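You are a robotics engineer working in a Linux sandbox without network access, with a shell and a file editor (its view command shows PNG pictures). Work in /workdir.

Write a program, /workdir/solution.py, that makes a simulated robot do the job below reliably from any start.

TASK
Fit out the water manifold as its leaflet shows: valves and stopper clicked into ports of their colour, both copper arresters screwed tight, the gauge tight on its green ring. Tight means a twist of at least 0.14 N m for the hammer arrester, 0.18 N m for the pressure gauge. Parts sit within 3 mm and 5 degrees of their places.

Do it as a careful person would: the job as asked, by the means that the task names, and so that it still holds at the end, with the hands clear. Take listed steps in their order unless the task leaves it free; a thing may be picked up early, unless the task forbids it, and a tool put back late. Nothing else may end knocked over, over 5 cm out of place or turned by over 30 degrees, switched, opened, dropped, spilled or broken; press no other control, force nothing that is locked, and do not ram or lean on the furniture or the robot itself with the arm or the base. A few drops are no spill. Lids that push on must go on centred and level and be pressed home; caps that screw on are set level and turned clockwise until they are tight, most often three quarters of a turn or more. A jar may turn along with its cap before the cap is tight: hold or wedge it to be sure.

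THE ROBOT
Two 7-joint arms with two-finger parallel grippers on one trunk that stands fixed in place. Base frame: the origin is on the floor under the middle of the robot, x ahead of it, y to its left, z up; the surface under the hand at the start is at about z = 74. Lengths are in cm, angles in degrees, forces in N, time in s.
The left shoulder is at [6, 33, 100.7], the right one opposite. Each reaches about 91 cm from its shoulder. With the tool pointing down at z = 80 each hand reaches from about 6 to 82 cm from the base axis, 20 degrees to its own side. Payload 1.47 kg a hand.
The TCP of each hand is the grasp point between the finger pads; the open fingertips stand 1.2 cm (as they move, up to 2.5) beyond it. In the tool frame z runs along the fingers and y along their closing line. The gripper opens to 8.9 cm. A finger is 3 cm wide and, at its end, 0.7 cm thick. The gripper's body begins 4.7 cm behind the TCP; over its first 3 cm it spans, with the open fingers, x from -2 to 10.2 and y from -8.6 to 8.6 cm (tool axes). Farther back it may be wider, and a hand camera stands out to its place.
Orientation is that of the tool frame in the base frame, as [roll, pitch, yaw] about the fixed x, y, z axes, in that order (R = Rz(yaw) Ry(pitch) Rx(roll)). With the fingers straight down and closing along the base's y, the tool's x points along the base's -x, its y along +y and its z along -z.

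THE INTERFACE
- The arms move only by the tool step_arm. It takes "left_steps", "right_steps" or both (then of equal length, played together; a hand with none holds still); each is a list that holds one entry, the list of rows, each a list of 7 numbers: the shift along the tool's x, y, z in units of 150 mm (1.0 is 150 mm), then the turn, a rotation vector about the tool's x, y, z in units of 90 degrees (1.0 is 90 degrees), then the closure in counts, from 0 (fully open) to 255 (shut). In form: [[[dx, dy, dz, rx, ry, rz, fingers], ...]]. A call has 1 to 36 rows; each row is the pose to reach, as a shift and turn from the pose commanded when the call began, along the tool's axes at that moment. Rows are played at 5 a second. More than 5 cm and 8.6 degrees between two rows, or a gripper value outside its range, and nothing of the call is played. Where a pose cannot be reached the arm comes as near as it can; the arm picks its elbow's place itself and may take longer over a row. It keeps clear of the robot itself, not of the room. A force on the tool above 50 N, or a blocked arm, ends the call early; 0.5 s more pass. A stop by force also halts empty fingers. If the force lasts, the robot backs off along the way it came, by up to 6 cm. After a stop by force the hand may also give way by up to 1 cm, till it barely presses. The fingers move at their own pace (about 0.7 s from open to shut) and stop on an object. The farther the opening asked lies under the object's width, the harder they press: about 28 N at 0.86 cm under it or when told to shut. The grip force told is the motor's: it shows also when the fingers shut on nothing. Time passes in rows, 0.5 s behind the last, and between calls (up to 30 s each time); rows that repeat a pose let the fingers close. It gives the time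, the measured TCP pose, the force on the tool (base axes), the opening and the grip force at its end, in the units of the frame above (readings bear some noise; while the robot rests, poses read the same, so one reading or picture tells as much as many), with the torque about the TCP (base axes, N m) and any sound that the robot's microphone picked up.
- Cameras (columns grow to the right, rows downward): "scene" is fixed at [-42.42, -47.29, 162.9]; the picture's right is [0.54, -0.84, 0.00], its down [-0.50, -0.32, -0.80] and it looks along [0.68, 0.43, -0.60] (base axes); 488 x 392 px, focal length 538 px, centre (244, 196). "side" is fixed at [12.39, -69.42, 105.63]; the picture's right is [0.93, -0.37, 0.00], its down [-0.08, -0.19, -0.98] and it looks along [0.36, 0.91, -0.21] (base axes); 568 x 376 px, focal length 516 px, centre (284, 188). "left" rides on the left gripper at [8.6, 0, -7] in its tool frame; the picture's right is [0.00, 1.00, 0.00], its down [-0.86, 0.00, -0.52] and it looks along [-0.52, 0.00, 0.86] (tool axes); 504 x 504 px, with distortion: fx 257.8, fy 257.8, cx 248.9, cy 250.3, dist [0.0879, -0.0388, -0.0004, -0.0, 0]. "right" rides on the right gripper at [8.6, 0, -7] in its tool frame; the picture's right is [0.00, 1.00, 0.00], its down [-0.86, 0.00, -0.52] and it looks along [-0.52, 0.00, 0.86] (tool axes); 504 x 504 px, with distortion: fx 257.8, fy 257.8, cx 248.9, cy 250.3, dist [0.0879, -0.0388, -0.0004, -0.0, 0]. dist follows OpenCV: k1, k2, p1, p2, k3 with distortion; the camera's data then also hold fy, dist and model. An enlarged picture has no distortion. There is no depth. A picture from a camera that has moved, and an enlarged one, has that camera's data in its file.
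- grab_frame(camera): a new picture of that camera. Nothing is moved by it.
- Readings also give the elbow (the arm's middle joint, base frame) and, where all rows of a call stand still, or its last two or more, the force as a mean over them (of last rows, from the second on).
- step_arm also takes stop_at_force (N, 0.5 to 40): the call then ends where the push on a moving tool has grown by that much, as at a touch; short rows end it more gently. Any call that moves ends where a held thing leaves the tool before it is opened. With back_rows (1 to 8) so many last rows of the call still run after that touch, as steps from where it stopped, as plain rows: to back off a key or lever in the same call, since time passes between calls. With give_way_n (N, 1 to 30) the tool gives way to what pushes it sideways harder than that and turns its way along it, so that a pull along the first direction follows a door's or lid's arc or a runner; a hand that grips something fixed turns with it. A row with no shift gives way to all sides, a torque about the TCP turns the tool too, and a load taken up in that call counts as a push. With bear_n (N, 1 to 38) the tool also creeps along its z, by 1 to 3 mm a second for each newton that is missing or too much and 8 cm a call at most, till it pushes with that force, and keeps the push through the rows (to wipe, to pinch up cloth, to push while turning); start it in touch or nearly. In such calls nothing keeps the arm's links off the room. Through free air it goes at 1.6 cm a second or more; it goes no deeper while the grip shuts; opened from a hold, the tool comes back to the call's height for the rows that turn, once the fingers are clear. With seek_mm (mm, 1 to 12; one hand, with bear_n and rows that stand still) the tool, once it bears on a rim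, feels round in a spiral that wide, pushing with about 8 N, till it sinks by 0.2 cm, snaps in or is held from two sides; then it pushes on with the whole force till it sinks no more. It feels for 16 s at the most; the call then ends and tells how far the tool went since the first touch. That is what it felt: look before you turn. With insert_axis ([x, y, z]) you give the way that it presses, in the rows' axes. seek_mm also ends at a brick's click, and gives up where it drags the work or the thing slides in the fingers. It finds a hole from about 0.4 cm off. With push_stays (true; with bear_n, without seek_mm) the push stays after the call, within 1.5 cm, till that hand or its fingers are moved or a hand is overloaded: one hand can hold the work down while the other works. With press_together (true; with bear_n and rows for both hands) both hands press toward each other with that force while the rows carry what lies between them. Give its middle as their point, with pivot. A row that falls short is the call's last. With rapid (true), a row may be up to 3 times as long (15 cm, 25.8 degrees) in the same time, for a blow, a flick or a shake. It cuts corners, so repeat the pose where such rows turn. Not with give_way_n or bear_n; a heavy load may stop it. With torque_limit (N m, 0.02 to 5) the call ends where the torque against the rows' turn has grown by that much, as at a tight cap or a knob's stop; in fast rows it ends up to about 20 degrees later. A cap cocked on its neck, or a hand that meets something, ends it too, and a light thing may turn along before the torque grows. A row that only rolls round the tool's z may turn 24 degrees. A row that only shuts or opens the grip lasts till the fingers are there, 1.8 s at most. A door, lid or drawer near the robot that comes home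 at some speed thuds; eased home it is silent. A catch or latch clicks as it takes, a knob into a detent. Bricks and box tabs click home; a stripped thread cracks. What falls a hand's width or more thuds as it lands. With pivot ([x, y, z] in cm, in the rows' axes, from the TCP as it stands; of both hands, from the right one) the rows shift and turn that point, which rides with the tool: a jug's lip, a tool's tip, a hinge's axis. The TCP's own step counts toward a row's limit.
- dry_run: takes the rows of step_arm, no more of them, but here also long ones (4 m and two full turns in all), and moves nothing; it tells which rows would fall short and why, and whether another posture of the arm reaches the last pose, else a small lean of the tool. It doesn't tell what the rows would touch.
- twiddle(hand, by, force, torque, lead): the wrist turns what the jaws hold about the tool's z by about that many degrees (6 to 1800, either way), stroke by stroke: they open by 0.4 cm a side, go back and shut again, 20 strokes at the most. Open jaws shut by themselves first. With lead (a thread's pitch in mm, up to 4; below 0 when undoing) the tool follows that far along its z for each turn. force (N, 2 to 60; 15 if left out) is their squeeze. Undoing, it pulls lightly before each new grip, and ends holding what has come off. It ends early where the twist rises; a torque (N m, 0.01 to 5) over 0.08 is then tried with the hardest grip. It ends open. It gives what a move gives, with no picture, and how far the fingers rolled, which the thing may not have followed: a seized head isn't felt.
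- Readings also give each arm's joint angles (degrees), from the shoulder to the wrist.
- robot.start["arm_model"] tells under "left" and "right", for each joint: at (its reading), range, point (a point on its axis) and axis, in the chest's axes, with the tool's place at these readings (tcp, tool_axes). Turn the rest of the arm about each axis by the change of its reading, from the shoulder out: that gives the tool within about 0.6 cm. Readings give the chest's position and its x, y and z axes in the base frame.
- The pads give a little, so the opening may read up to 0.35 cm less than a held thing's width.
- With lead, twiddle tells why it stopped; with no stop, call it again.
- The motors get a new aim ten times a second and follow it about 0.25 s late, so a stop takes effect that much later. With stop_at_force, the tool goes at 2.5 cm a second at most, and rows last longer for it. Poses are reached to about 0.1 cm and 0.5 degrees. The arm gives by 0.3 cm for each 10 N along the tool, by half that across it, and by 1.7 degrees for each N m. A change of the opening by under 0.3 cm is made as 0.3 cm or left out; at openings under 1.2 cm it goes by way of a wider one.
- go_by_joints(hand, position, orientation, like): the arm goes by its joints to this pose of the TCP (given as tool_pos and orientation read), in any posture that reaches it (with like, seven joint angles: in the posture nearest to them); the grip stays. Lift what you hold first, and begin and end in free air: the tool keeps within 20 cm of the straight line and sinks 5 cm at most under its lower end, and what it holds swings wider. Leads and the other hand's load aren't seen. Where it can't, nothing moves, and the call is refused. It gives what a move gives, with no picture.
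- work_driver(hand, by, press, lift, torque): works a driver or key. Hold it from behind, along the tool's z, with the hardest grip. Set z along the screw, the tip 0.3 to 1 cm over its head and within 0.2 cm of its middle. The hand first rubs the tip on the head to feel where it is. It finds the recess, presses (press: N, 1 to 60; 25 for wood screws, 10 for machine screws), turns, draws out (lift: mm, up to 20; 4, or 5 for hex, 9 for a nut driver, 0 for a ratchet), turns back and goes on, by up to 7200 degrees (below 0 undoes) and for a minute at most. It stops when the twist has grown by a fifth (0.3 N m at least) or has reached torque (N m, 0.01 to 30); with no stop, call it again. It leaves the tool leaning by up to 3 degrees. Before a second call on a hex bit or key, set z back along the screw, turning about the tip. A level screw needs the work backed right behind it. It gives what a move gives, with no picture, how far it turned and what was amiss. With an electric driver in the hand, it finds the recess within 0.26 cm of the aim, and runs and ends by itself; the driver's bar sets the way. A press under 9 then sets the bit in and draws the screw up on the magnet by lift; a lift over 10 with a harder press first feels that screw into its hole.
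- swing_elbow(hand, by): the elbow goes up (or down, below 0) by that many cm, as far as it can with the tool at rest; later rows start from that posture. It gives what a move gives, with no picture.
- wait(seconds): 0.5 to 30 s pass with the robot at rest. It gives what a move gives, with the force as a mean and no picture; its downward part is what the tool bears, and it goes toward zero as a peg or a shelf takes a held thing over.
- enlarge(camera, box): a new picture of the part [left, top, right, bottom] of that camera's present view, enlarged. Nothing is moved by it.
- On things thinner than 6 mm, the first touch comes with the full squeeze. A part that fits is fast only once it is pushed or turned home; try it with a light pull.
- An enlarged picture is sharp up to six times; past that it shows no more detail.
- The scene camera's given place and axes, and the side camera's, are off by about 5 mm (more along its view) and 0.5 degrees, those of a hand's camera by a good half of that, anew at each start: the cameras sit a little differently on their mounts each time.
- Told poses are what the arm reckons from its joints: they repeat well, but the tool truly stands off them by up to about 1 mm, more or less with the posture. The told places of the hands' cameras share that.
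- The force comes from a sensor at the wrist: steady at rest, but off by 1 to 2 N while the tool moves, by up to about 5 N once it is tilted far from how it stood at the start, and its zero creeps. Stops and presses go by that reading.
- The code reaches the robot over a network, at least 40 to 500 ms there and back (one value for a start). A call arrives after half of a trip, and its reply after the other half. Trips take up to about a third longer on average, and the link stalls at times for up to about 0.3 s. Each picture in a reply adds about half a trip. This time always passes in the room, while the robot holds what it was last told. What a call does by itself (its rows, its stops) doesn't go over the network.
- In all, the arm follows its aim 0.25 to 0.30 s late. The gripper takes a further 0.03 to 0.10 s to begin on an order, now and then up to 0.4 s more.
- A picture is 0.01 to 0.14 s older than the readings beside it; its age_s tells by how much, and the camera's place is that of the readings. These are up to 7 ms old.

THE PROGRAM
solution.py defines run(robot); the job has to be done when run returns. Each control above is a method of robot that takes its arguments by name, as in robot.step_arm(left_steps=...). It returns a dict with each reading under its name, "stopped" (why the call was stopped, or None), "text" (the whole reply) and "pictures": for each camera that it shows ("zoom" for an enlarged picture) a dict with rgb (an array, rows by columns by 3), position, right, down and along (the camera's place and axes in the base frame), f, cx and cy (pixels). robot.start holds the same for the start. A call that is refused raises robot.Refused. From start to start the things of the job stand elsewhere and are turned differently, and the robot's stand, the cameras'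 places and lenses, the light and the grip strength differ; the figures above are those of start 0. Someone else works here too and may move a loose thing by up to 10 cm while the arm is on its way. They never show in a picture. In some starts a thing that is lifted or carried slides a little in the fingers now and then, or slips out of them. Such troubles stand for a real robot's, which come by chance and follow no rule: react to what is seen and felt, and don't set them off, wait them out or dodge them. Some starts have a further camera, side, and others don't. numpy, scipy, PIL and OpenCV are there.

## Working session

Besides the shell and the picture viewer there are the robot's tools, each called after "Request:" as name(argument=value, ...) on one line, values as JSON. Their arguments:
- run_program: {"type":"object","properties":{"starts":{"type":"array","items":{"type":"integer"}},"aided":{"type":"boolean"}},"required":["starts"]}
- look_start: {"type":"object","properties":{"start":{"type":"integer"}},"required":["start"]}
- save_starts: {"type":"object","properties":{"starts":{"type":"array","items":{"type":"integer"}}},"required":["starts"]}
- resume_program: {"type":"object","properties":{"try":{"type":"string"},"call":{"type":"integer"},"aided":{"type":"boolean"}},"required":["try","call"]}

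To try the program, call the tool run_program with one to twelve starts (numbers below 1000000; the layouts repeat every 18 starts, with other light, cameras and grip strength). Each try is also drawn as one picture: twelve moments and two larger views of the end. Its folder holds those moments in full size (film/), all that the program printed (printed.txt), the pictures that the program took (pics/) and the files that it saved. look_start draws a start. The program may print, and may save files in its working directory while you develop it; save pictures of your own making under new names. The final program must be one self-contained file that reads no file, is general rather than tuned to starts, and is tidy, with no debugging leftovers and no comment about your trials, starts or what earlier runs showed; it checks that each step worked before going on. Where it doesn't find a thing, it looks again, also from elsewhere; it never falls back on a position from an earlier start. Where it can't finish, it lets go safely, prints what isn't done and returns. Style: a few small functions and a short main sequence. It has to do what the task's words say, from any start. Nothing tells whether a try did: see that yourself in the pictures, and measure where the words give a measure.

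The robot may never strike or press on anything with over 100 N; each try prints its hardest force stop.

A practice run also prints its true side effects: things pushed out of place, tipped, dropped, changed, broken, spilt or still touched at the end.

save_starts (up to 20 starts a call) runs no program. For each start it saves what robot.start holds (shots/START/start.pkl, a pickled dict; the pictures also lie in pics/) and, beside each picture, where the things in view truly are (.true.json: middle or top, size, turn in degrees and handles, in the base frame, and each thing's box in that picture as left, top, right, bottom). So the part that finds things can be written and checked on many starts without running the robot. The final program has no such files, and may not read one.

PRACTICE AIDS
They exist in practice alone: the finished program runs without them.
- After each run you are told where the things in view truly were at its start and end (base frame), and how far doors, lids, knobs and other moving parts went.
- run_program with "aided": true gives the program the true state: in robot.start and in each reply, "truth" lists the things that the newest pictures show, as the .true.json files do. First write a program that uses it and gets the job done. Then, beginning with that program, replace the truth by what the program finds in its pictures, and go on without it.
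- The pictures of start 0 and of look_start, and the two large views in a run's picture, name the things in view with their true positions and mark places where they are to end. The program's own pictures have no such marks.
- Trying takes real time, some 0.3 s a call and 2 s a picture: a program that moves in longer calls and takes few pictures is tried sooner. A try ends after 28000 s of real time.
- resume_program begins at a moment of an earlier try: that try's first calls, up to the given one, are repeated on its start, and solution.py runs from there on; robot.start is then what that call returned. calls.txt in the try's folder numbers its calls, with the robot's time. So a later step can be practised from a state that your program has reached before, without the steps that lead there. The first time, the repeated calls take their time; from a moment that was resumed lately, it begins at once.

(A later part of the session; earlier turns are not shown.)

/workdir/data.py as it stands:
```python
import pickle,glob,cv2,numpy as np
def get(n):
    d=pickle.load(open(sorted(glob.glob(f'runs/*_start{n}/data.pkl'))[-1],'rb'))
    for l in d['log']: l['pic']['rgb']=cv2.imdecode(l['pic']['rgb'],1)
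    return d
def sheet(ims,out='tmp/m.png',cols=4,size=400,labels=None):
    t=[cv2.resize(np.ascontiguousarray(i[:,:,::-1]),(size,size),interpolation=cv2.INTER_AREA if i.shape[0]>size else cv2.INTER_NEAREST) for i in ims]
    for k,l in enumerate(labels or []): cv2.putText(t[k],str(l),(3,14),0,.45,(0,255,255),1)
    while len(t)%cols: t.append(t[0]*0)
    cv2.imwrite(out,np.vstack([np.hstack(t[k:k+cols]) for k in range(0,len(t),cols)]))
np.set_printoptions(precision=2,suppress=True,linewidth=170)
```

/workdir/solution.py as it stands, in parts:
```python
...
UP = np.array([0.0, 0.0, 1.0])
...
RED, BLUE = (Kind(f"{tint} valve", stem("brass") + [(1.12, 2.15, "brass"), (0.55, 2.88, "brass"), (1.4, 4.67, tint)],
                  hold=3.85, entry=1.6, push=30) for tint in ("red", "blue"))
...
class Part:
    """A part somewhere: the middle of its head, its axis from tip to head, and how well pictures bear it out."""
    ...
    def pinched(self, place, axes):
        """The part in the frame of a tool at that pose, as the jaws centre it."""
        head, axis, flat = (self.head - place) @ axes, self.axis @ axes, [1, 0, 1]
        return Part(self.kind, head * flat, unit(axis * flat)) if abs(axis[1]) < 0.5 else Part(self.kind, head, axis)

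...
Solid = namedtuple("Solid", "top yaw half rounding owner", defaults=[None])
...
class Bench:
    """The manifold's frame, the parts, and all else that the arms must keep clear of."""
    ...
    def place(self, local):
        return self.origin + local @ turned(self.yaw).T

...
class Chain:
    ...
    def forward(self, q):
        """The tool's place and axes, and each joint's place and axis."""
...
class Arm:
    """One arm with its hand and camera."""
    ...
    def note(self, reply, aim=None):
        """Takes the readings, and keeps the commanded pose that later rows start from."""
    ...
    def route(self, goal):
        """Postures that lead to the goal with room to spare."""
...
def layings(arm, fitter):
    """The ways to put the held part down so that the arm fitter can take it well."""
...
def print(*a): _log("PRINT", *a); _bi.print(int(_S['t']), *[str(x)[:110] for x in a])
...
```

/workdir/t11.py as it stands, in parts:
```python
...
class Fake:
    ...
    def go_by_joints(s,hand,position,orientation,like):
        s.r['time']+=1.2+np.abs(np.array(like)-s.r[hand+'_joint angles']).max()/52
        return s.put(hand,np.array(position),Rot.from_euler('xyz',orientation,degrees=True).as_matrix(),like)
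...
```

```bash
cd /workdir; grep -v " go_b \| pic[0-9]" runs/018_start21/log.txt | head -150 | cut -c1-190
```

```text
   0.0  measure 
  34.0   press  [-3.4  -2.25  5.6 ] 4
  36.3    #21 step l [10.9  -6.04 26.84] [-179.9, -14.9, -150.0] w0.0 F[-0.2, 0.0, 0.0] T0.0   
  45.1    #23 step l [-3.38 -2.26  8.02] [-179.9, 0.0, -0.1] w0.0 F[-0.2, 0.4, 0.7] T0.0 {'stop_at_force': 3}  11 (left hand): the force on the tool changed by as much as was asked 
  48.5    #24 step l [-3.37 -2.28  8.02] [-179.9, 0.0, -0.1] w0.0 F[-1.7, 1.3, 4.3] T0.0 {'bear_n': 4}  
  50.0    #25 step l [-3.46 -2.18 16.77] [-179.9, -0.1, -0.1] w0.0 F[-0.2, 0.0, -0.2] T0.0   
  50.0   = 79.57 (0.1s)
  50.0  = origin [50.99  9.61 73.97] -0.07929098348231853 [array([ 0.  , -0.15,  0.54, -0.15, -0.11, -0.15]), array([ 0.11,  0.2 ,  0.07, -0.38, -0.03,  0.27])]
  50.0  survey 
  53.6   #27 step l [-21.84  -4.47  21.62] [-179.9, -0.1, 0.0] w8.88 F[0.1, 0.2, -0.2] T0.0   
 113.9    stock <ring [-10.38 -23.93   0.49] [ 0.03 -0.03  1.  ] 0.91 err[-0.02 -0.11  0.05] tilt2/0>
 113.9    stock <arrester [-10.15 -32.07   1.3 ] [-0.29  0.96 -0.  ] 0.77 err[-0.05 -0.19 -0.02] tilt90/90>
 113.9    stock <gauge [-18.54 -23.69   3.43] [ 0.03 -0.01  1.  ] 0.70 err[-0.12 -0.04  0.03] tilt2/0>
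 113.9    stock <blue valve [-24.96  -7.87   1.4 ] [0.26 0.97 0.01] 0.72 err[ 0.04 -0.02 -0.05] tilt89/90>
 113.9    stock <blue valve [-24.93  14.41   1.41] [0.18 0.98 0.02] 0.71 err[ 0.12 -0.06 -0.04] tilt89/90>
 113.9    stock <stopper [-11.13 -21.31   1.23] [ 0.87 -0.5   0.04] 0.71 err[-0.05 -0.1   0.07] tilt88/90>
 113.9    stock <red valve [-15.56  26.86   1.7 ] [ 0.9  -0.34  0.28] 0.67 err[ 0.07 -0.02 -0.03] tilt74/78>
 113.9    stock <blue valve [-7.58 28.55  1.43] [0.94 0.33 0.05] 0.66 err[-0.01  0.   -0.07] tilt87/90>
 113.9    stock <red valve [-10.08  14.46   1.42] [0.24 0.97 0.01] 0.66 err[ 0.08 -0.12 -0.03] tilt89/90>
 113.9    stock <blue valve [ -8.43 -11.15   2.19] [-0.3  -0.95  0.05] 0.64 err[ 0.07 -0.06 -0.11] tilt87/90>
 113.9    stock <arrester [ -0.68 -21.38   1.41] [-0.99  0.13  0.04] 0.56 err[-0.06  0.02  0.04] tilt88/90>
 113.9    stock <red valve [-1.72 23.24  1.54] [0.27 0.94 0.19] 0.62 err[ 0.   -0.11 -0.07] tilt79/78>
 113.9    stock <stopper [-17.76 -22.86   2.58] [ 0.17 -0.08  0.98] 0.61 err[-6.14 -1.97  0.68] tilt11/90>
 113.9    stock <blue valve [-24.48  -6.94   2.79] [0.32 0.74 0.59] 0.57 err[0.44 1.23 0.51] tilt54/90>
 113.9    stock <stopper [-18.08 -24.68   5.03] [ 0.84 -0.08  0.54] 0.53 err[-6.98 -3.78  3.47] tilt57/90>
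 113.9    stock <stopper [-12.72  39.29   5.39] [-0.04 -0.19  0.98] 0.50 err[-0.84 60.26  3.49] tilt11/90>
 113.9    stock <stopper [-24.75  17.71   2.52] [0.41 0.36 0.84] 0.49 err[-13.26  38.27   0.73] tilt33/90>
 113.9    block [-17.65   8.83   2.08]
 113.9  fit  red valve [ 3.4  13.35  4.  ]
 113.9   look_closely  <red valve [-15.56  26.86   1.7 ] [ 0.9  -0.34  0.28] 0.67 err[ 0.07 -0.02 -0.03] tilt74/78> False
 120.1   = <red valve [-15.62  26.83   1.59] [ 0.91 -0.37  0.21] 0.74 err[ 0.   -0.01 -0.04] tilt78/78> (0.9s)
 120.1   grips  <red valve [-15.62  26.83   1.59] [ 0.91 -0.37  0.21] 0.74 err[ 0.   -0.01 -0.04] tilt78/78>
 120.1   = [44]<left c0 [-15.55  26.8    2.76] yaw-22 tilt0 w2.8/4.2 q[-7, -24, 0, 160, 0, 44, -29]> (0.2s)
 120.1   direct_grip [44]<left c0 [-15.55  26.8    2.76] yaw-22 tilt0 w2.8/4.2 q[-7, -24, 0, 160, 0, 44, -29]> <red valve [-15.62  26.83   1.59] [ 0.91 -0.37  0.21] 0.74 err[ 0.   -0.01 -0.0
 120.1   = <left c13 [-14.9   26.54   3.1 ] yaw-22 tilt-25 w2.8/4.2 q[0, -4, 0, 139, -10, 69, -16]> (0.2s)
 120.1   pick <left c13 [-14.9   26.54   3.1 ] yaw-22 tilt-25 w2.8/4.2 q[0, -4, 0, 139, -10, 69, -16]> <red valve [-15.62  26.83   1.59] [ 0.91 -0.37  0.21] 0.74 err[ 0.   -0.01 -0.04] tilt7
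 122.9    #81 step l [-22.83  26.98  17.5 ] [180.0, 15.0, -90.0] w4.27 F[-0.3, 0.1, 0.0] T-0.01   
 125.8    sight_again left <red valve [-15.62  26.83   1.59] [ 0.91 -0.37  0.21] 0.74 err[ 0.   -0.01 -0.04] tilt78/78>
 125.8       one view <red valve [-15.6   26.79   1.59] [ 0.9  -0.37  0.22] 0.73 err[ 0.03 -0.04 -0.06] tilt77/78>
 125.8    = True (0.1s)
 130.6    #84 step l [-14.94  26.53   3.1 ] [179.8, 25.2, -22.3] w4.27 F[-0.5, -0.1, 0.1] T-0.01 {'stop_at_force': 6}  
 131.7    #85 step l [-14.94  26.53   3.12] [179.8, 25.1, -22.3] w2.83 F[-0.4, 0.0, 0.0] T-0.01   
 133.2    #86 step l [-14.96  26.54  12.11] [179.8, 25.1, -22.4] w2.83 F[-0.3, 0.0, -0.7] T0.0   
 133.2   insert left <red valve [ 3.4  13.35  7.78] [0. 0. 1.] 1.00 err[ 5.51 -8.65  5.  ] tilt0/78>
 137.2    sight_held left
 137.2       one view <red valve [ 3.52 13.21 16.48] [ 0.04 -0.01  1.  ] 0.88 err[ 0.06 -0.18 -0.29] tilt3/0>
 137.2    = <red valve [-0.19  0.    2.  ] [ 0.82 -0.   -0.57] 1.00> <red valve [ 3.55 13.33 16.48] [ 0.04 -0.01  1.  ] 1.00 err[ 0.1  -0.05 -0.29] tilt3/0>
 142.5    #91 step l [ 1.89 13.73 11.04] [-179.8, -55.4, -15.3] w2.83 F[-0.4, 0.0, -0.4] T0.01 {'stop_at_force': 4}  
 149.3    #92 step l [ 1.7  13.85  8.96] [180.0, -62.0, -15.2] w2.83 F[-0.3, -0.4, 1.1] T0.02 {'bear_n': 30, 'seek_mm': 4}  row 2 (left hand): it sank and bears again, or is held from two si
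 150.5    #93 step l [ 1.7  13.85  8.95] [180.0, -62.0, -15.2] w4.2 F[-0.4, 0.1, 0.0] T0.0   
 152.8    #94 step l [ 1.8  13.81 17.92] [180.0, -62.0, -15.2] w4.2 F[-0.3, 0.2, 0.0] T-0.02   
 152.8   = False (0.4s)
 152.8   is_on_seat  left <red valve [ 3.4  13.35  7.78] [0. 0. 1.] 1.00 err[ 0.11 -0.05 -0.5 ] tilt0/2>
 152.8    sight_again left <red valve [ 3.4  13.35  7.78] [0. 0. 1.] 1.00 err[ 0.11 -0.05 -0.5 ] tilt0/2>
 152.8       one view <red valve [ 3.38 13.29  7.78] [-0.    0.01  1.  ] 0.89 err[ 0.09 -0.12 -0.5 ] tilt1/2>
 152.8    = True (0.2s)
 152.8   = True (0.2s)
 152.8   press  [ 3.4  13.35  8.67] 30
 154.8    #96 step l [ 1.8  13.83 17.92] [180.0, -62.0, -15.2] w0.0 F[-0.4, 0.1, -0.1] T-0.01   
 162.7    #98 step l [ 3.48 13.36 11.64] [-179.9, 0.0, 0.0] w0.0 F[0.1, -0.2, 0.9] T0.0 {'stop_at_force': 3}  11 (left hand): the force on the tool changed by as much as was asked 
 166.0    #99 step l [ 3.57 13.3  11.13] [-179.9, 0.1, 0.0] w0.0 F[-11.9, 2.8, 30.3] T-0.02 {'bear_n': 30}  snap
 167.6    #100 step l [ 3.42 13.33 18.51] [-179.9, 0.0, 0.0] w0.0 F[-0.7, 0.1, 0.2] T-0.01   
 167.6   = 82.65 (0.2s)
 167.6  fit  red valve [3.4  8.15 4.  ]
 167.6   look_closely  <red valve [-10.08  14.46   1.42] [0.24 0.97 0.01] 0.66 err[ 0.08 -0.12 -0.03] tilt89/90> False
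 170.8    #102 step l [-12.55   9.32  17.15] [-179.9, 0.0, 0.0] w8.88 F[-0.6, 0.2, 0.0] T0.0   
 172.5   = <red valve [-10.12  14.46   1.44] [0.26 0.97 0.03] 0.76 err[ 0.02 -0.11 -0.03] tilt89/90> (0.9s)
 172.5   grips  <red valve [-10.12  14.46   1.44] [0.26 0.97 0.03] 0.76 err[ 0.02 -0.11 -0.03] tilt89/90>
 172.5   = [7]<left c41 [-10.15  12.98   3.2 ] yaw-15 tilt15 w4.7/5.5 q[17, -19, 0, 161, -1, 23, 3]> (0.5s)
 172.5   direct_grip [7]<left c41 [-10.15  12.98   3.2 ] yaw-15 tilt15 w4.7/5.5 q[17, -19, 0, 161, -1, 23, 3]> <red valve [-10.12  14.46   1.44] [0.26 0.97 0.03] 0.76 err[ 0.02 -0.11 -0.03] 
 172.5   pick <left c41 [-10.15  12.98   3.2 ] yaw-15 tilt15 w4.7/5.5 q[17, -19, 0, 161, -1, 23, 3]> <red valve [-10.12  14.46   1.44] [0.26 0.97 0.03] 0.76 err[ 0.02 -0.11 -0.03] tilt89/90>
 175.3    #106 step l [-17.79  16.17  17.24] [179.8, -0.1, 30.1] w5.47 F[-0.6, 0.2, 0.1] T0.0   
 177.8    sight_again left <red valve [-10.12  14.46   1.44] [0.26 0.97 0.03] 0.76 err[ 0.02 -0.11 -0.03] tilt89/90>
 177.8       one view <red valve [-10.13  14.44   1.44] [0.24 0.97 0.02] 0.75 err[ 0.03 -0.14 -0.02] tilt89/90>
 177.8    = True (0.1s)
 182.6    #109 step l [-10.18  12.97   3.18] [-179.8, -15.0, -14.7] w5.47 F[-0.4, 0.4, 0.1] T-0.01 {'stop_at_force': 6}  
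 184.3    #110 step l [-10.21  12.95   3.17] [-179.8, -15.0, -14.8] w4.63 F[-0.4, 0.4, 0.0] T-0.01   
 186.0    #111 step l [-10.18  13.02  12.22] [-179.9, -15.0, -14.7] w4.63 F[-0.3, 0.4, -0.4] T-0.02   
 186.0   lay_down  left
 193.7    #113 step l [  0.21 -26.8    3.21] [179.9, -15.0, 44.9] w4.63 F[-0.7, 0.5, -0.3] T-0.03 {'stop_at_force': 4}  
 194.8    #114 step l [  0.2  -26.79   3.21] [179.9, -15.0, 44.9] w6.05 F[-0.7, 0.6, 0.2] T-0.03   
 196.4    #115 step l [  0.21 -26.78  12.17] [-180.0, -15.0, 44.9] w6.05 F[-0.4, 0.5, -0.5] T-0.03   
 196.4   look_closely  <red valve [ -1.05 -25.97   1.47] [-0.7   0.71  0.02] 1.00 err[0.42 0.42 0.11] tilt89/90> False
 199.2    #117 step l [ -0.58 -27.95  17.28] [-179.9, 0.1, 59.9] w8.88 F[-0.5, 0.1, -0.2] T0.0   
 201.9   = <red valve [ -1.38 -26.46   1.33] [-0.69  0.72  0.03] 0.73 err[ 0.07 -0.09 -0.04] tilt88/90> (1.2s)
 201.9   grips  <red valve [ -1.38 -26.46   1.33] [-0.69  0.72  0.03] 0.73 err[ 0.07 -0.09 -0.04] tilt88/90>
 201.9   = [92]<left c7 [ -0.38 -27.49   2.94] yaw-136 tilt0 w4.7/6.1 q[49, 48, 0, 64, 0, 68, -87]> (0.4s)
 201.9   direct_grip [92]<left c7 [ -0.38 -27.49   2.94] yaw-136 tilt0 w4.7/6.1 q[49, 48, 0, 64, 0, 68, -87]> <red valve [ -1.38 -26.46   1.33] [-0.69  0.72  0.03] 0.73 err[ 0.07 -0.09 -0.04
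 201.9   = <left c62 [ -1.85 -25.97   3.07] yaw-46 tilt45 w2.8/3.6 q[53, 29, 0, 120, 19, -15, -14]> (0.5s)
 201.9   pick <left c62 [ -1.85 -25.97   3.07] yaw-46 tilt45 w2.8/3.6 q[53, 29, 0, 120, 19, -15, -14]> <red valve [ -1.38 -26.46   1.33] [-0.69  0.72  0.03] 0.73 err[ 0.07 -0.09 -0.04] tilt8
 205.4    #121 step l [-12.05 -27.46  15.25] [180.0, -15.1, -29.8] w3.6 F[-0.3, 0.4, -0.1] T-0.01   
 207.6    sight_again left <red valve [ -1.38 -26.46   1.33] [-0.69  0.72  0.03] 0.73 err[ 0.07 -0.09 -0.04] tilt88/90>
 207.6       one view <red valve [ -1.35 -26.52   1.33] [-0.7   0.71  0.02] 0.75 err[ 0.11 -0.14 -0.03] tilt89/90>
 207.6    = True (0.2s)
 212.4    #124 step l [ -1.9  -25.95   3.04] [179.9, -45.2, -45.9] w3.6 F[-0.4, 0.1, -0.2] T0.02 {'stop_at_force': 6}  
 213.6    #125 step l [ -1.89 -25.96   3.08] [179.9, -45.2, -45.9] w2.64 F[-0.4, 0.1, 0.0] T0.02   
 215.3    #126 step l [ -1.86 -25.91  12.05] [179.9, -45.1, -45.9] w2.64 F[-0.2, 0.3, -0.6] T0.0   
 215.3   insert left <red valve [3.4  8.15 7.78] [0. 0. 1.] 1.00 err[-0.   -5.25 -0.1 ] tilt0/0>
 219.1    sight_held left
 219.1       one view <red valve [ 3.45  8.57 16.67] [-0.01  0.05  1.  ] 0.67 err[ 0.06  0.3  -0.2 ] tilt3/2>
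 219.1    = <red valve [-0.98  0.    2.05] [-0.71  0.   -0.7 ] 1.00> <red valve [ 3.47  8.57 16.67] [0.01 0.05 1.  ] 1.00 err[ 0.06  0.3  -0.2 ] tilt3/2>
 223.3    #130 step l [ 2.86  6.15 10.39] [-179.9, 45.3, -104.8] w2.64 F[-0.6, 0.4, -0.6] T-0.07 {'stop_at_force': 4}  
 231.3    #131 step l [2.9  6.4  8.04] [179.7, 54.2, -105.2] w2.64 F[-0.7, 0.3, 1.0] T-0.07 {'bear_n': 30, 'seek_mm': 4}  row 2 (left hand): it sank and bears again, or is held from two side
 232.4    #132 step l [2.9  6.4  8.03] [179.7, 54.2, -105.2] w4.03 F[-0.7, 0.5, -0.1] T-0.1   
 234.0    #133 step l [ 2.91  6.4  16.99] [179.7, 54.1, -105.3] w4.03 F[-0.7, 0.8, -0.1] T-0.11   
 234.0   = True (0.5s)
 234.0   is_on_seat  left <red valve [3.4  8.15 7.78] [0. 0. 1.] 1.00 err[-0.   -0.05 -0.1 ] tilt0/0>
 234.0    sight_again left <red valve [3.4  8.15 7.78] [0. 0. 1.] 1.00 err[-0.   -0.05 -0.1 ] tilt0/0>
 234.0       one view <red valve [3.42 8.2  7.77] [0.01 0.05 1.  ] 0.60 err[ 0.01 -0.08 -0.1 ] tilt3/0>
 234.0    = True (0.1s)
 234.0   = True (0.1s)
 234.0  fit  red valve [ 3.4  -2.25  4.  ]
 234.0   look_closely  <red valve [-1.72 23.24  1.54] [0.27 0.94 0.19] 0.62 err[ 0.   -0.11 -0.07] tilt79/78> False
 238.5    #136 step l [-10.09  22.81  17.1 ] [-180.0, 0.0, -59.9] w8.88 F[-0.4, 0.4, -0.3] T0.0   
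 241.1   = <red valve [-1.73 23.27  1.56] [0.26 0.94 0.24] 0.80 err[ 0.02 -0.06 -0.12] tilt76/78> (0.9s)
 241.1   grips  <red valve [-1.73 23.27  1.56] [0.26 0.94 0.24] 0.80 err[ 0.02 -0.06 -0.12] tilt76/78>
 241.1   = [39]<left c0 [-1.71 23.34  2.73] yaw74 tilt0 w2.8/4.2 q[0, 2, 0, 134, 0, 44, 75]> (0.4s)
 241.1   direct_grip [39]<left c0 [-1.71 23.34  2.73] yaw74 tilt0 w2.8/4.2 q[0, 2, 0, 134, 0, 44, 75]> <red valve [-1.73 23.27  1.56] [0.26 0.94 0.24] 0.80 err[ 0.02 -0.06 -0.12] tilt76/78> 
 241.1   = <left c33 [-1.56 23.89  3.13] yaw-106 tilt20 w2.8/4.2 q[-9, 8, 0, 126, 22, 57, -128]> (0.3s)
 241.1   pick <left c33 [-1.56 23.89  3.13] yaw-106 tilt20 w2.8/4.2 q[-9, 8, 0, 126, 22, 57, -128]> <red valve [-1.73 23.27  1.56] [0.26 0.94 0.24] 0.80 err[ 0.02 -0.06 -0.12] tilt76/78>
 244.1    #140 step l [-2.11 26.2  17.07] [-179.8, 0.0, -30.0] w4.15 F[-0.5, 0.4, -0.1] T0.0   
 247.1    sight_again left <red valve [-1.73 23.27  1.56] [0.26 0.94 0.24] 0.80 err[ 0.02 -0.06 -0.12] tilt76/78>
 247.1       one view <red valve [-1.73 23.23  1.56] [0.26 0.94 0.21] 0.76 err[ 0.   -0.12 -0.07] tilt78/78>
 247.1    = True (0.2s)
 252.0    #143 step l [-1.6  23.9   3.17] [179.9, -19.8, -105.5] w4.15 F[-0.4, 0.2, -0.1] T0.03 {'stop_at_force': 6}  
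 253.1    #144 step l [-1.64 23.89  3.14] [179.9, -19.8, -105.5] w2.83 F[-0.6, 0.4, 0.2] T0.03   
 254.8    #145 step l [-1.64 23.9  12.14] [179.9, -19.8, -105.5] w2.83 F[-0.4, 0.3, -0.6] T0.02   
 254.8   insert left <red valve [ 3.4  -2.25  7.78] [0. 0. 1.] 1.00 err[ -0.02 -10.45  -0.1 ] tilt0/0>
 258.9    sight_held left
 258.9       one view <red valve [ 3.39 -2.03 16.78] [ 0.01 -0.01  1.  ] 0.66 err[-0.04  0.29 -0.09] tilt1/2>
 258.9    = <red valve [-0.07 -0.    1.93] [-0.83 -0.   -0.56] 1.00> <red valve [ 3.37 -2.03 16.78] [-0.   -0.01  1.  ] 1.00 err[-0.05  0.29 -0.09] tilt1/2>
 263.1    #149 step l [ 3.37 -3.88 10.7 ] [-179.7, 55.9, -89.7] w2.83 F[-0.6, 0.6, -0.6] T-0.07 {'stop_at_force': 4}  
 269.9    #150 step l [ 3.43 -3.57  8.72] [179.9, 59.0, -89.2] w2.83 F[-1.0, 0.1, 0.6] T-0.1 {'bear_n': 30, 'seek_mm': 4}  row 2 (left hand): it sank and bears again, or is held from two sid
 271.0    #151 step l [ 3.43 -3.56  8.71] [179.9, 59.0, -89.3] w4.2 F[-0.7, 0.6, -0.1] T-0.09   
 272.7    #152 step l [ 3.46 -3.56 17.71] [-180.0, 58.9, -89.2] w4.2 F[-0.6, 0.7, 0.0] T-0.07   
 272.7   = True (0.5s)
 272.7   is_on_seat  left <red valve [ 3.4  -2.25  7.78] [0. 0. 1.] 1.00 err[-0.02 -0.05 -0.1 ] tilt0/0>
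 272.7    sight_again left <red valve [ 3.4  -2.25  7.78] [0. 0. 1.] 1.00 err[-0.02 -0.05 -0.1 ] tilt0/0>
 272.7       one view <red valve [ 3.42 -2.16  7.77] [-0.01 -0.    1.  ] 0.60 err[ 0.02  0.04 -0.11] tilt1/0>
 272.7    = True (0.1s)
 272.7   = True (0.1s)
 272.7  fit  stopper [3.4  2.95 4.  ]
 272.7   look_closely  <stopper [-11.13 -21.31   1.23] [ 0.87 -0.5   0.04] 0.71 err[-0.05 -0.1   0.07] tilt88/90> False
 276.5    #155 step l [ -3.91 -19.96  17.03] [-180.0, 0.0, -120.1] w8.88 F[-0.3, 0.5, 0.1] T0.01   
 279.3   = <stopper [-11.07 -21.21   1.44] [ 0.83 -0.48  0.28] 0.71 err[ 0.03 -0.01  0.09] tilt74/90> (0.8s)
 279.3   grips  <stopper [-11.07 -21.21   1.44] [ 0.83 -0.48  0.28] 0.71 err[ 0.03 -0.01  0.09] tilt74/90>
 279.3   = [95]<left c28 [-10.04 -21.81   3.5 ] yaw-30 tilt0 w2.4/3.8 q[52, 25, 0, 101, 0, 54, 22]> (0.3s)
 279.3   direct_grip [95]<left c28 [-10.04 -21.81   3.5 ] yaw-30 tilt0 w2.4/3.8 q[52, 25, 0, 101, 0, 54, 22]> <stopper [-11.07 -21.21   1.44] [ 0.83 -0.48  0.28] 0.71 err[ 0.03 -0.01  0.09] 
 279.3   = <left c52 [-10.86 -21.33   4.05] yaw-30 tilt-25 w2.4/3.8 q[49, 45, 0, 67, 8, 92, 18]> (0.9s)
 279.3   pick <left c52 [-10.86 -21.33   4.05] yaw-30 tilt-25 w2.4/3.8 q[49, 45, 0, 67, 8, 92, 18]> <stopper [-11.07 -21.21   1.44] [ 0.83 -0.48  0.28] 0.71 err[ 0.03 -0.01  0.09] tilt74/90>
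```

```bash
cd /workdir; sed -n 276,400p runs/018_start21/log.txt | grep -v " go_b " | cut -c1-170 | awk '/ pic[0-9]/{printf "%s ",$3; next}{print}' | head -48; ls runs/018_start21/pics | sed -n 80,100p | tr '\n' ' '
```

```text
 295.7    REFUSED go_by_joints it found no way there; nothing moved
 295.7   PRINT stopper, attempt 1: it found no way there; nothing moved
 295.7   lay_down  left
 303.6    #168 step l [  1.57 -31.14   4.08] [179.8, 41.3, 59.7] w2.28 F[-0.3, -0.1, 0.5] T0.03 {'stop_at_force': 4}  10 (left hand): the force on the tool changed by as 
 304.8    #169 step l [  1.57 -31.13   4.07] [179.8, 41.3, 59.7] w3.67 F[-0.2, 0.0, 0.1] T0.01   
 306.5    #170 step l [  1.55 -31.22  13.06] [180.0, 41.1, 59.9] w3.67 F[-0.1, 0.3, -0.1] T0.03   
 306.5   look_closely  <stopper [  1.08 -32.     1.62] [ 0.5   0.86 -0.  ] 1.00 err[0.12 0.32 0.49] tilt90/90> False
pic56 pic57  314.5   = <stopper [  0.97 -32.38   1.35] [0.5  0.85 0.15] 0.71 err[ 0.02 -0.05  0.1 ] tilt81/90> (0.7s)
 314.5   grips  <stopper [  0.97 -32.38   1.35] [0.5  0.85 0.15] 0.71 err[ 0.02 -0.05  0.1 ] tilt81/90>
 314.5   = [79]<right c7 [  1.17 -32.03   3.07] yaw60 tilt0 w2.4/3.8 q[13, 9, 0, 125, 0, 46, -47]> (0.2s)
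 314.5   direct_grip [79]<right c7 [  1.17 -32.03   3.07] yaw60 tilt0 w2.4/3.8 q[13, 9, 0, 125, 0, 46, -47]> <stopper [  0.97 -32.38   1.35] [0.5  0.85 0.15] 0.71 err[ 0.
 314.5   = <right c26 [  1.4  -31.64   3.19] yaw60 tilt-40 w2.4/3.8 q[24, 34, 0, 90, -22, 90, -29]> (1.0s)
 314.5   pick <right c26 [  1.4  -31.64   3.19] yaw60 tilt-40 w2.4/3.8 q[24, 34, 0, 90, -22, 90, -29]> <stopper [  0.97 -32.38   1.35] [0.5  0.85 0.15] 0.71 err[ 0.02 -0.
 317.8    #177 step r [ -7.39 -31.6   17.49] [179.9, -0.1, -60.1] w3.89 F[-0.2, 0.3, 0.1] T-0.02   
 320.9    sight_again right <stopper [  0.97 -32.38   1.35] [0.5  0.85 0.15] 0.71 err[ 0.02 -0.05  0.1 ] tilt81/90>
pic58  320.9       one view <stopper [  1.13 -31.95   1.36] [0.51 0.85 0.14] 0.70 err[0.17 0.38 0.12] tilt82/90>
 320.9    = True (0.1s)
 325.6    #180 step r [  1.39 -31.61   3.2 ] [-179.9, 40.0, 60.1] w3.89 F[-0.1, 0.4, -0.1] T0.02 {'stop_at_force': 6}  
 326.9    #181 step r [  1.39 -31.61   3.2 ] [-179.9, 40.0, 60.1] w2.28 F[-0.2, 0.2, 0.0] T0.02   
 328.6    #182 step r [  1.36 -31.62  12.23] [-179.9, 40.0, 60.1] w2.28 F[-0.3, 0.1, -0.1] T0.02   
 328.6   insert right <stopper [3.4  2.95 6.49] [0. 0. 1.] 1.00 err[ 2.99 36.05 -4.53] tilt0/90>
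 332.1    sight_held right
pic59  332.1       one view <stopper [ 3.98  2.95 16.4 ] [ 0.45 -0.01  0.89] 0.38 err[0.01 0.06 1.27] tilt27/8>
 332.1    = <stopper [0.51 0.   1.98] [ 0.66  0.   -0.75] 1.00> <stopper [ 3.37  2.95 15.51] [ 0. -0.  1.] 1.00 err[-0.25  0.06  0.29] tilt0/8>
 336.2    #185 step r [1.73 2.92 9.48] [-179.8, -40.9, 0.0] w2.28 F[-0.2, 0.1, -0.1] T-0.02 {'stop_at_force': 4}  
 347.0    #186 step r [1.21 2.93 7.86] [-178.7, -47.3, 1.1] w2.28 F[-0.8, 0.8, 1.3] T-0.05 {'bear_n': 10, 'seek_mm': 4} row 2 (right hand): it sank and bears again, or is
 348.1    #187 step r [1.21 2.92 7.85] [-178.8, -47.3, 1.1] w3.67 F[0.0, 0.2, 0.0] T-0.05   
 349.6    #188 step r [ 1.23  2.88 16.77] [-178.8, -47.3, 1.2] w3.67 F[-0.3, 0.3, 0.0] T-0.07   
 349.6   = False (0.3s)
 349.6   is_on_seat  right <stopper [3.4  2.95 6.49] [0. 0. 1.] 1.00 err[-0.01 -0.05 -0.23] tilt0/0>
 349.6    sight_again right <stopper [3.4  2.95 6.49] [0. 0. 1.] 1.00 err[-0.01 -0.05 -0.23] tilt0/0>
pic60  349.6       one view <stopper [2.86 3.06 6.48] [ 0.03 -0.02  1.  ] 0.46 err[-0.57  0.08 -0.24] tilt2/0>
 349.6    = False (0.1s)
 353.0    #191 step r [-7.07 -0.81 18.14] [180.0, -30.1, -0.2] w8.88 F[0.0, 0.2, 0.2] T-0.04   
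pic61 pic62  355.6   = False (0.6s)
 355.6   look_closely  <stopper [-17.76 -22.86   2.58] [ 0.17 -0.08  0.98] 0.61 err[-21.34 -25.77  -4.12] tilt11/0> False
pic63 pic64  360.6   look_closely  <stopper [-12.72  39.29   5.39] [-0.04 -0.19  0.98] 0.50 err[-16.04  36.46  -1.31] tilt11/0> False
 369.2    #201 step l [-18.22  28.81  18.45] [179.9, -15.1, 29.9] w8.88 F[-0.4, 0.4, 0.0] T-0.02   
pic65 pic66  374.7   look_closely  <stopper [-24.75  17.71   2.52] [0.41 0.36 0.84] 0.49 err[-28.46  14.47  -4.07] tilt33/0> False
pic67 pic68  380.5   look_closely  <stopper [ -8.21 -15.97   2.59] [-0.38 -0.02  0.93] 0.49 err[-11.34 -18.94  -4.08] tilt22/0> False
pic69 pic70 pic71 pic72  391.1   look_closely  <stopper [-12.41  39.38   7.28] [ 0.06  0.29 -0.96] 0.48 err[-15.82  36.18   2.1 ] tilt163/0> False
pic73 pic74  398.0   look_closely  <stopper [-17.98  39.63   8.35] [ 0.28 -0.21  0.94] 0.50 err[-21.55  36.83   1.68] tilt20/0> False
pic75 pic76  403.0   look_closely  <stopper [-13.27  39.93   7.54] [-0.33 -0.21  0.92] 0.58 err[-16.37  37.12   0.89] tilt23/0> False
pic77 pic78  409.3   look_closely  <stopper [-14.76  40.41   5.55] [ 0.27 -0.19  0.94] 0.51 err[-18.33  37.59  -1.13] tilt19/0> False
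pic79 pic80 pic81 pic82  419.5   look_closely  <stopper [-13.1   39.68   8.95] [-0.22 -0.05  0.98] 0.52 err[-16.29  36.75   2.25] tilt13/0> False
pic83 pic84  424.5   look_closely  <stopper [-12.59  40.2    6.42] [-0.2  -0.16  0.97] 0.54 err[-15.79  37.35  -0.27] tilt15/0> False
pic85 pic86  429.3   look_closely  <stopper [-14.73  40.24   6.32] [ 0.31 -0.19  0.93] 0.50 err[-18.34  37.42  -0.34] tilt22/0> False
pic87 pic88  434.3   look_closely  <stopper [-12.97  39.92   8.21] [-0.29 -0.3   0.91] 0.61 err[-16.1   37.18   1.56] tilt24/0> False
098_zoom.png 1001_zoom.json 1001_zoom.png 1004_zoom.json 1004_zoom.png 1006_zoom.json 1006_zoom.png 1009_zoom.json 1009_zoom.png 1011_zoom.json 1011_zoom.png 1013_zoom.json 1013_zoom.png 1015_zoom.json 1015_zoom.png 1017_zoom.json 1017_zoom.png 1019_zoom.json 1019_zoom.png 1021_zoom.json 1021_zoom.png 
```

```bash
cd /workdir; cat > pp.py <<'EOF'
"""pp.py run_dir picnumbers... -> tmp/m.png"""
import sys,glob,cv2,re
from data import sheet
r=sys.argv[1]; F=sorted(glob.glob(f'runs/{r}/pics/*_zoom.png'),key=lambda f:int(re.findall(r'(\d+)_zoom',f)[0]))
ns=[int(a) for a in sys.argv[2:]]
sheet([cv2.imread(F[n-1])[:,:,::-1] for n in ns],cols=min(4,len(ns)),size=340,labels=ns)
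EOF
python pp.py 018_start21 56 57 58 59 60 61 62 75
```

```text
(no output)
```

View /workdir/tmp/m.png

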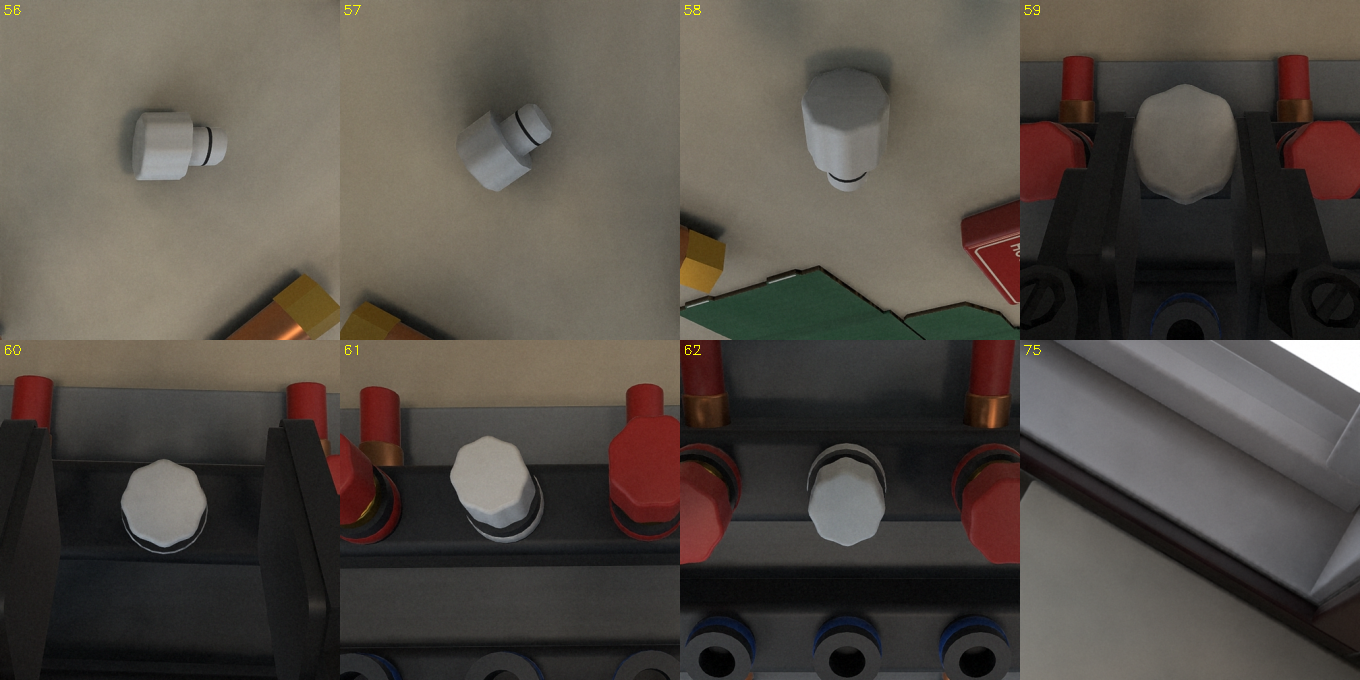

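```bash
cd /workdir; python - <<'EOF'
from data import *
s=get(23)['start']; lit={k:s[k] for k in ('arm_model','chest axes','chest position')}
lens={h:{k:(np.array(v).tolist() if k!='rgb' else None) for k,v in s['pictures'][h].items() if k in('position','right','down','along')} for h in ('left','right')}
open('e2.py','w').write(f'''
LIT={lit!r}
LENS={lens!r}
np.set_printoptions(precision=1,suppress=True)
def run(robot):
    class R: 
        start={{**robot.start,**LIT,'pictures':{{h:{{k:np.array(v) for k,v in l.items()}} for h,l in LENS.items()}}}}
    b=Bench(); b.origin=np.array([61,9.6,74.]); arms=[Arm(R,s,b) for s in ('left','right')]; arms[0].other,arms[1].other=arms[::-1]
    b.columns=[Solid(a.chain.shoulder+8*UP,0,(0,0),7.5) for a in arms]
    a=arms[0]; a.robot=robot; a.opening=0
    a.held=Part(BLUE,b.place(np.array([-11.54,16.14,11.98])),np.array([-.75,-.02,.66])).pinched(a.place,a.axes)
    q0=a.q.copy(); print(q0)
    def go(q):
        p,ax=(v[0] for v in a.chain.forward(q[None])[:2])
        try: a.note(robot.go_by_joints(hand='left',position=p.tolist(),orientation=Rotation.from_matrix(ax).as_euler('xyz',degrees=True).tolist(),like=q.tolist())); return 'ok%d'%np.abs(a.q-q).max()
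        except robot.Refused as e: return 'NO '+str(e)[:22]
    ws=sorted(layings(a,a),key=lambda w:w.cost)
    for w in ws[:14]:
        rt=a.route(w.posture); path=np.linspace(a.q,rt[0],21); tcp,ax=a.chain.forward(path)[:2]
        stray=np.linalg.norm(tcp-np.linspace(tcp[0],tcp[-1],21),axis=1).max(); sag=min(tcp[0,2],tcp[-1,2])-tcp[:,2].min()
        r=go(rt[0]); 
        if r[0]=='N': r+=' half:'+go(path[10])+' '+go(rt[0])
        print(len(rt),rt[0].round().astype(int),'z%.0f stray%.0f sag%.1f tilt%.0f'%(tcp[-1,2],stray,sag,np.degrees(np.arcsin(ax[-1,2,0]))),r,'back',go(q0),a.width)
        if np.abs(a.q-q0).max()>15: break
''')
EOF
cat src/[a-e]_*.py e2.py > solution.py
```

```text
(no output)
```

Request:
resume_program(try="runs/018_start23", call=154)

```text
start 23: the program ran to its end; ended at 306 s after 18 calls; force stops 0; side effects: mf valve1 is still touched; picture: runs/019_start23/film.png
truly, at the start (base frame, cm): sealing ring middle [37.0, 36.0, 74.4], turned -93.0 degrees; valve cartridge middle [50.5, 25.8, 76.0], turned -111.0 degrees; valve cartridge middle [50.5, 20.5, 75.3], turned 97.0 degrees; valve cartridge middle [53.8, 3.9, 77.1], turned 94.0 degrees; blanking stopper middle [36.5, 4.2, 75.2], turned -171.0 degrees; valve cartridge middle [43.2, 39.8, 75.3], turned 116.0 degrees; valve cartridge middle [40.6, 21.3, 76.9], turned -132.0 degrees; valve cartridge middle [53.0, -17.0, 75.4], turned 116.0 degrees; valve cartridge middle [51.5, 33.2, 75.3], turned -141.0 degrees; hammer arrester middle [55.3, 40.2, 75.3], turned 15.0 degrees; hammer arrester middle [49.0, -6.4, 75.3], turned -24.0 degrees; pressure gauge middle [42.9, -2.4, 76.2], turned -89.0 degrees; valve block middle [43.3, 18.5, 75.0], turned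 -90.0 degrees
truly, at the end (base frame, cm): sealing ring middle [37.0, 36.0, 74.4], turned -93.0 degrees; valve cartridge middle [45.2, 19.3, 84.6], turned -104.0 degrees; valve cartridge middle [50.0, 20.2, 75.3], turned -177.0 degrees; valve cartridge middle [53.8, 3.9, 77.1], turned 94.0 degrees; blanking stopper middle [36.5, 4.2, 75.2], turned -171.0 degrees; valve cartridge middle [64.4, 23.0, 80.4], turned 120.0 degrees; valve cartridge middle [40.6, 21.3, 76.9], turned -132.0 degrees; valve cartridge middle [53.0, -17.0, 75.4], turned 116.0 degrees; valve cartridge middle [64.4, 17.8, 80.4], turned 99.0 degrees; hammer arrester middle [55.3, 40.2, 75.3], turned 15.0 degrees; hammer arrester middle [49.0, -6.4, 75.3], turned -24.0 degrees; pressure gauge middle [42.9, -2.4, 76.2], turned -89.0 degrees; valve block middle [43.3, 18.5, 75.0], turned -90.0 degrees; leaflet middle [86.4, 12.1, 87.3], turned -75.0 degrees
truly, parts that move: green mailer left inner wall turns from 90 (shut) to 0 (open) degrees: 0 at the start, 0 to 0 on the way, 0 at the end; green mailer left wall top turns from 90 (shut) to 0 (open) degrees: 0 at the start, 0 to 0 on the way, 0 at the end; green mailer left front ear turns from 90 (shut) to 0 (open) degrees: -0 at the start, -0 to -0 on the way, -0 at the end; green mailer left outer wall turns from 90 (shut) to 0 (open) degrees: -0 at the start, -0 to -0 on the way, -0 at the end
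[ 11.1   5.   -2.  126.    1.3  54.    8.8]
1 [ 29  -5   0 146 -50  51 126] z86 stray1 sag0.1 tilt36 ok4 back ok6 2.75
1 [ 30   1   0 138 -42  59 133] z86 stray2 sag0.4 tilt36 ok4 back ok6 2.72
1 [ 21  -3   0 144 -46  54 129] z86 stray2 sag0.2 tilt36 ok5 back ok3 2.72
1 [ 37   1   0 138 -45  56 129] z86 stray1 sag0.3 tilt36 ok10 back ok2 2.72
1 [ 37   7   0 130 -38  64 136] z86 stray2 sag0.4 tilt36 ok1 back ok6 2.72
1 [   1    4    0  135   42   59 -132] z86 stray1 sag0.3 tilt36 ok3 back ok3 2.72
1 [   2   -2    0  143   50   50 -125] z86 stray1 sag0.1 tilt36 ok7 back ok6 2.72
1 [ 34 -11   0 168  43 -16 -27] z86 stray7 sag0.5 tilt36 NO it found no way there; half:ok8 ok1 back NO it found no way there; 2.72
```

```bash
cd /workdir; grep -v " go_b \| pic[0-9]\|sight_again\|direct_grip\|grips  " runs/018_start23/log.txt | awk '$1>118 && $1<190' | cut -c1-200 | head -50
```

```text
 123.1    #84 step l [ 2.72 14.62  8.86] [-178.9, 52.4, 119.6] w2.85 F[-1.2, 0.0, 2.1] T0.08 {'bear_n': 30, 'seek_mm': 4}  row 2 (left hand): it sank and bears again, or is held from two sides snap
 124.1    #85 step l [ 2.74 14.65  8.86] [-178.9, 52.4, 119.6] w4.19 F[-1.0, 0.7, 2.0] T0.05   
 125.5    #86 step l [ 2.69 14.68 17.78] [-178.8, 52.4, 119.6] w4.19 F[-1.2, 0.7, 1.8] T0.06   
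 125.5   = True (0.4s)
 125.5   is_on_seat  left <red valve [ 3.4  13.35  7.78] [0. 0. 1.] 1.00 err[ 0.05 -0.05 -0.1 ] tilt0/1>
 125.5       one view <red valve [ 3.29 13.6   7.77] [-0.16  0.19  0.97] 0.58 err[ 0.18 -0.09 -0.05] tilt15/1>
 125.5    = True (0.1s)
 125.5   = True (0.1s)
 125.5  fit  red valve [3.4  8.15 4.  ]
 125.5   look_closely  <red valve [-10.36  24.71   1.4 ] [-0.64  0.77  0.01] 0.71 err[ 0.11 -0.    0.06] tilt90/90> False
 129.1    #89 step l [-20.81  23.6   13.8 ] [179.8, -29.9, 0.0] w8.88 F[-0.4, 0.4, 1.0] T-0.03   
 130.9   = <red valve [-10.43  24.74   1.42] [-0.64  0.77  0.05] 0.76 err[0.04 0.03 0.01] tilt87/90> (0.8s)
 130.9   = [38]<left c7 [-9.51 23.63  2.99] yaw-140 tilt0 w4.7/6.1 q[0, 6, 0, 129, 0, 45, -141]> (0.3s)
 130.9   = <left c39 [-10.46  24.77   3.25] yaw130 tilt-25 w2.8/4.2 q[-8, -1, 0, 141, 41, 33, 88]> (0.1s)
 130.9   pick <left c39 [-10.46  24.77   3.25] yaw130 tilt-25 w2.8/4.2 q[-8, -1, 0, 141, 41, 33, 88]> <red valve [-10.43  24.74   1.42] [-0.64  0.77  0.05] 0.76 err[0.04 0.03 0.01] tilt87/90>
 133.1    #93 step l [-11.6  19.9  17.2] [180.0, -0.2, 0.1] w4.24 F[-0.1, 0.0, 0.1] T0.01   
 135.6       one view <red valve [-10.45  24.75   1.42] [-0.63  0.78  0.05] 0.76 err[0.02 0.03 0.02] tilt87/90>
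 135.6    = True (0.1s)
 139.9    #96 step l [-10.46  24.8    3.26] [179.9, 25.0, 129.5] w4.24 F[-0.5, 0.3, 1.1] T0.0 {'stop_at_force': 6}  
 140.9    #97 step l [-10.47  24.8    3.26] [179.9, 24.9, 129.5] w2.64 F[-0.4, 0.4, 1.3] T0.0   
 142.5    #98 step l [-10.52  24.77  12.24] [179.9, 24.9, 129.5] w2.64 F[-0.3, 0.4, 0.8] T-0.01   
 142.5   insert left <red valve [3.4  8.15 7.78] [0. 0. 1.] 1.00 err[ 0.05 -5.25 -0.1 ] tilt0/1>
 146.1    sight_held left
 146.1       one view <red valve [ 3.56  8.74 16.25] [ 0.02 -0.25  0.97] 0.79 err[ 0.08  1.   -0.47] tilt15/3>
 146.1    = <red valve [ 0.56 -0.    2.44] [ 0.75  0.   -0.66] 1.00> <red valve [ 3.58  8.74 16.25] [-0.06 -0.23  0.97] 1.00 err[ 0.21  0.96 -0.48] tilt14/3>
 150.8    #103 step l [ 2.82  6.02 10.85] [-180.0, -48.5, 75.0] w2.64 F[-0.1, 0.2, -1.2] T0.01 {'stop_at_force': 4}  
 159.6    #104 step l [2.7  5.02 8.58] [-179.9, -50.8, 76.4] w2.64 F[-1.1, -0.6, 0.1] T0.04 {'bear_n': 30, 'seek_mm': 4}  row 2 (left hand): it sank and bears again, or is held from two sides 
 160.8    #105 step l [ 2.77  5.04 15.51] [-179.9, -50.8, 76.4] w2.64 F[-0.3, 0.4, -1.8] T0.0   
 162.3    sight_held left
 162.3       one view <red valve [ 3.35  8.21 16.77] [ 0.   -0.07  1.  ] 0.82 err[ 0.6   0.71 -0.7 ] tilt4/17>
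 162.3    = <red valve [ 0.55 -0.    2.49] [ 0.71  0.   -0.7 ] 1.00> <red valve [ 3.39  8.18 16.76] [-0.03 -0.04  1.  ] 1.00 err[ 0.68  0.63 -0.71] tilt3/17>
 166.0    #108 step l [ 1.88  6.64 11.01] [-180.0, -45.9, 45.1] w2.64 F[-0.6, 0.6, -0.7] T-0.07 {'stop_at_force': 4}  
 172.0    #109 step l [1.1  6.17 8.57] [-179.7, -47.3, 45.9] w2.64 F[-2.1, 0.4, 0.5] T-0.06 {'bear_n': 30, 'seek_mm': 4}  row 2 (left hand): it sank and bears again, or is held from two sides 
 173.2    #110 step l [ 1.16  6.2  15.54] [-179.7, -47.3, 45.8] w2.64 F[-0.4, 0.5, -1.0] T-0.04   
 174.6    sight_held left
 174.6       one view <red valve [ 3.68  8.26 16.6 ] [0.02 0.03 1.  ] 0.78 err[ 1.    0.22 -1.07] tilt2/24>
 174.6    = <red valve [0.64 0.   2.81] [ 0.73 -0.   -0.68] 1.00> <red valve [ 3.68  8.26 16.6 ] [0.02 0.01 1.  ] 1.00 err[ 0.99  0.25 -1.07] tilt1/24>
 178.3    #113 step l [ 0.93  7.51 11.1 ] [-179.7, -47.1, 14.8] w2.64 F[-0.9, 1.0, 0.1] T-0.13 {'stop_at_force': 4}  
 182.5    #114 step l [0.36 7.37 8.53] [-179.3, -48.3, 15.2] w2.64 F[-3.8, 1.4, 2.9] T-0.1 {'bear_n': 30, 'seek_mm': 4}  row 2 (left hand): it sank and bears again, or is held from two sides 
 183.7    #115 step l [ 0.3   7.43 15.44] [-179.3, -48.4, 15.2] w2.64 F[-0.7, 0.9, -0.3] T-0.11   
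 183.7   PRINT red valve, attempt 1: the red valve did not go in
 183.7   lay_down  left
```

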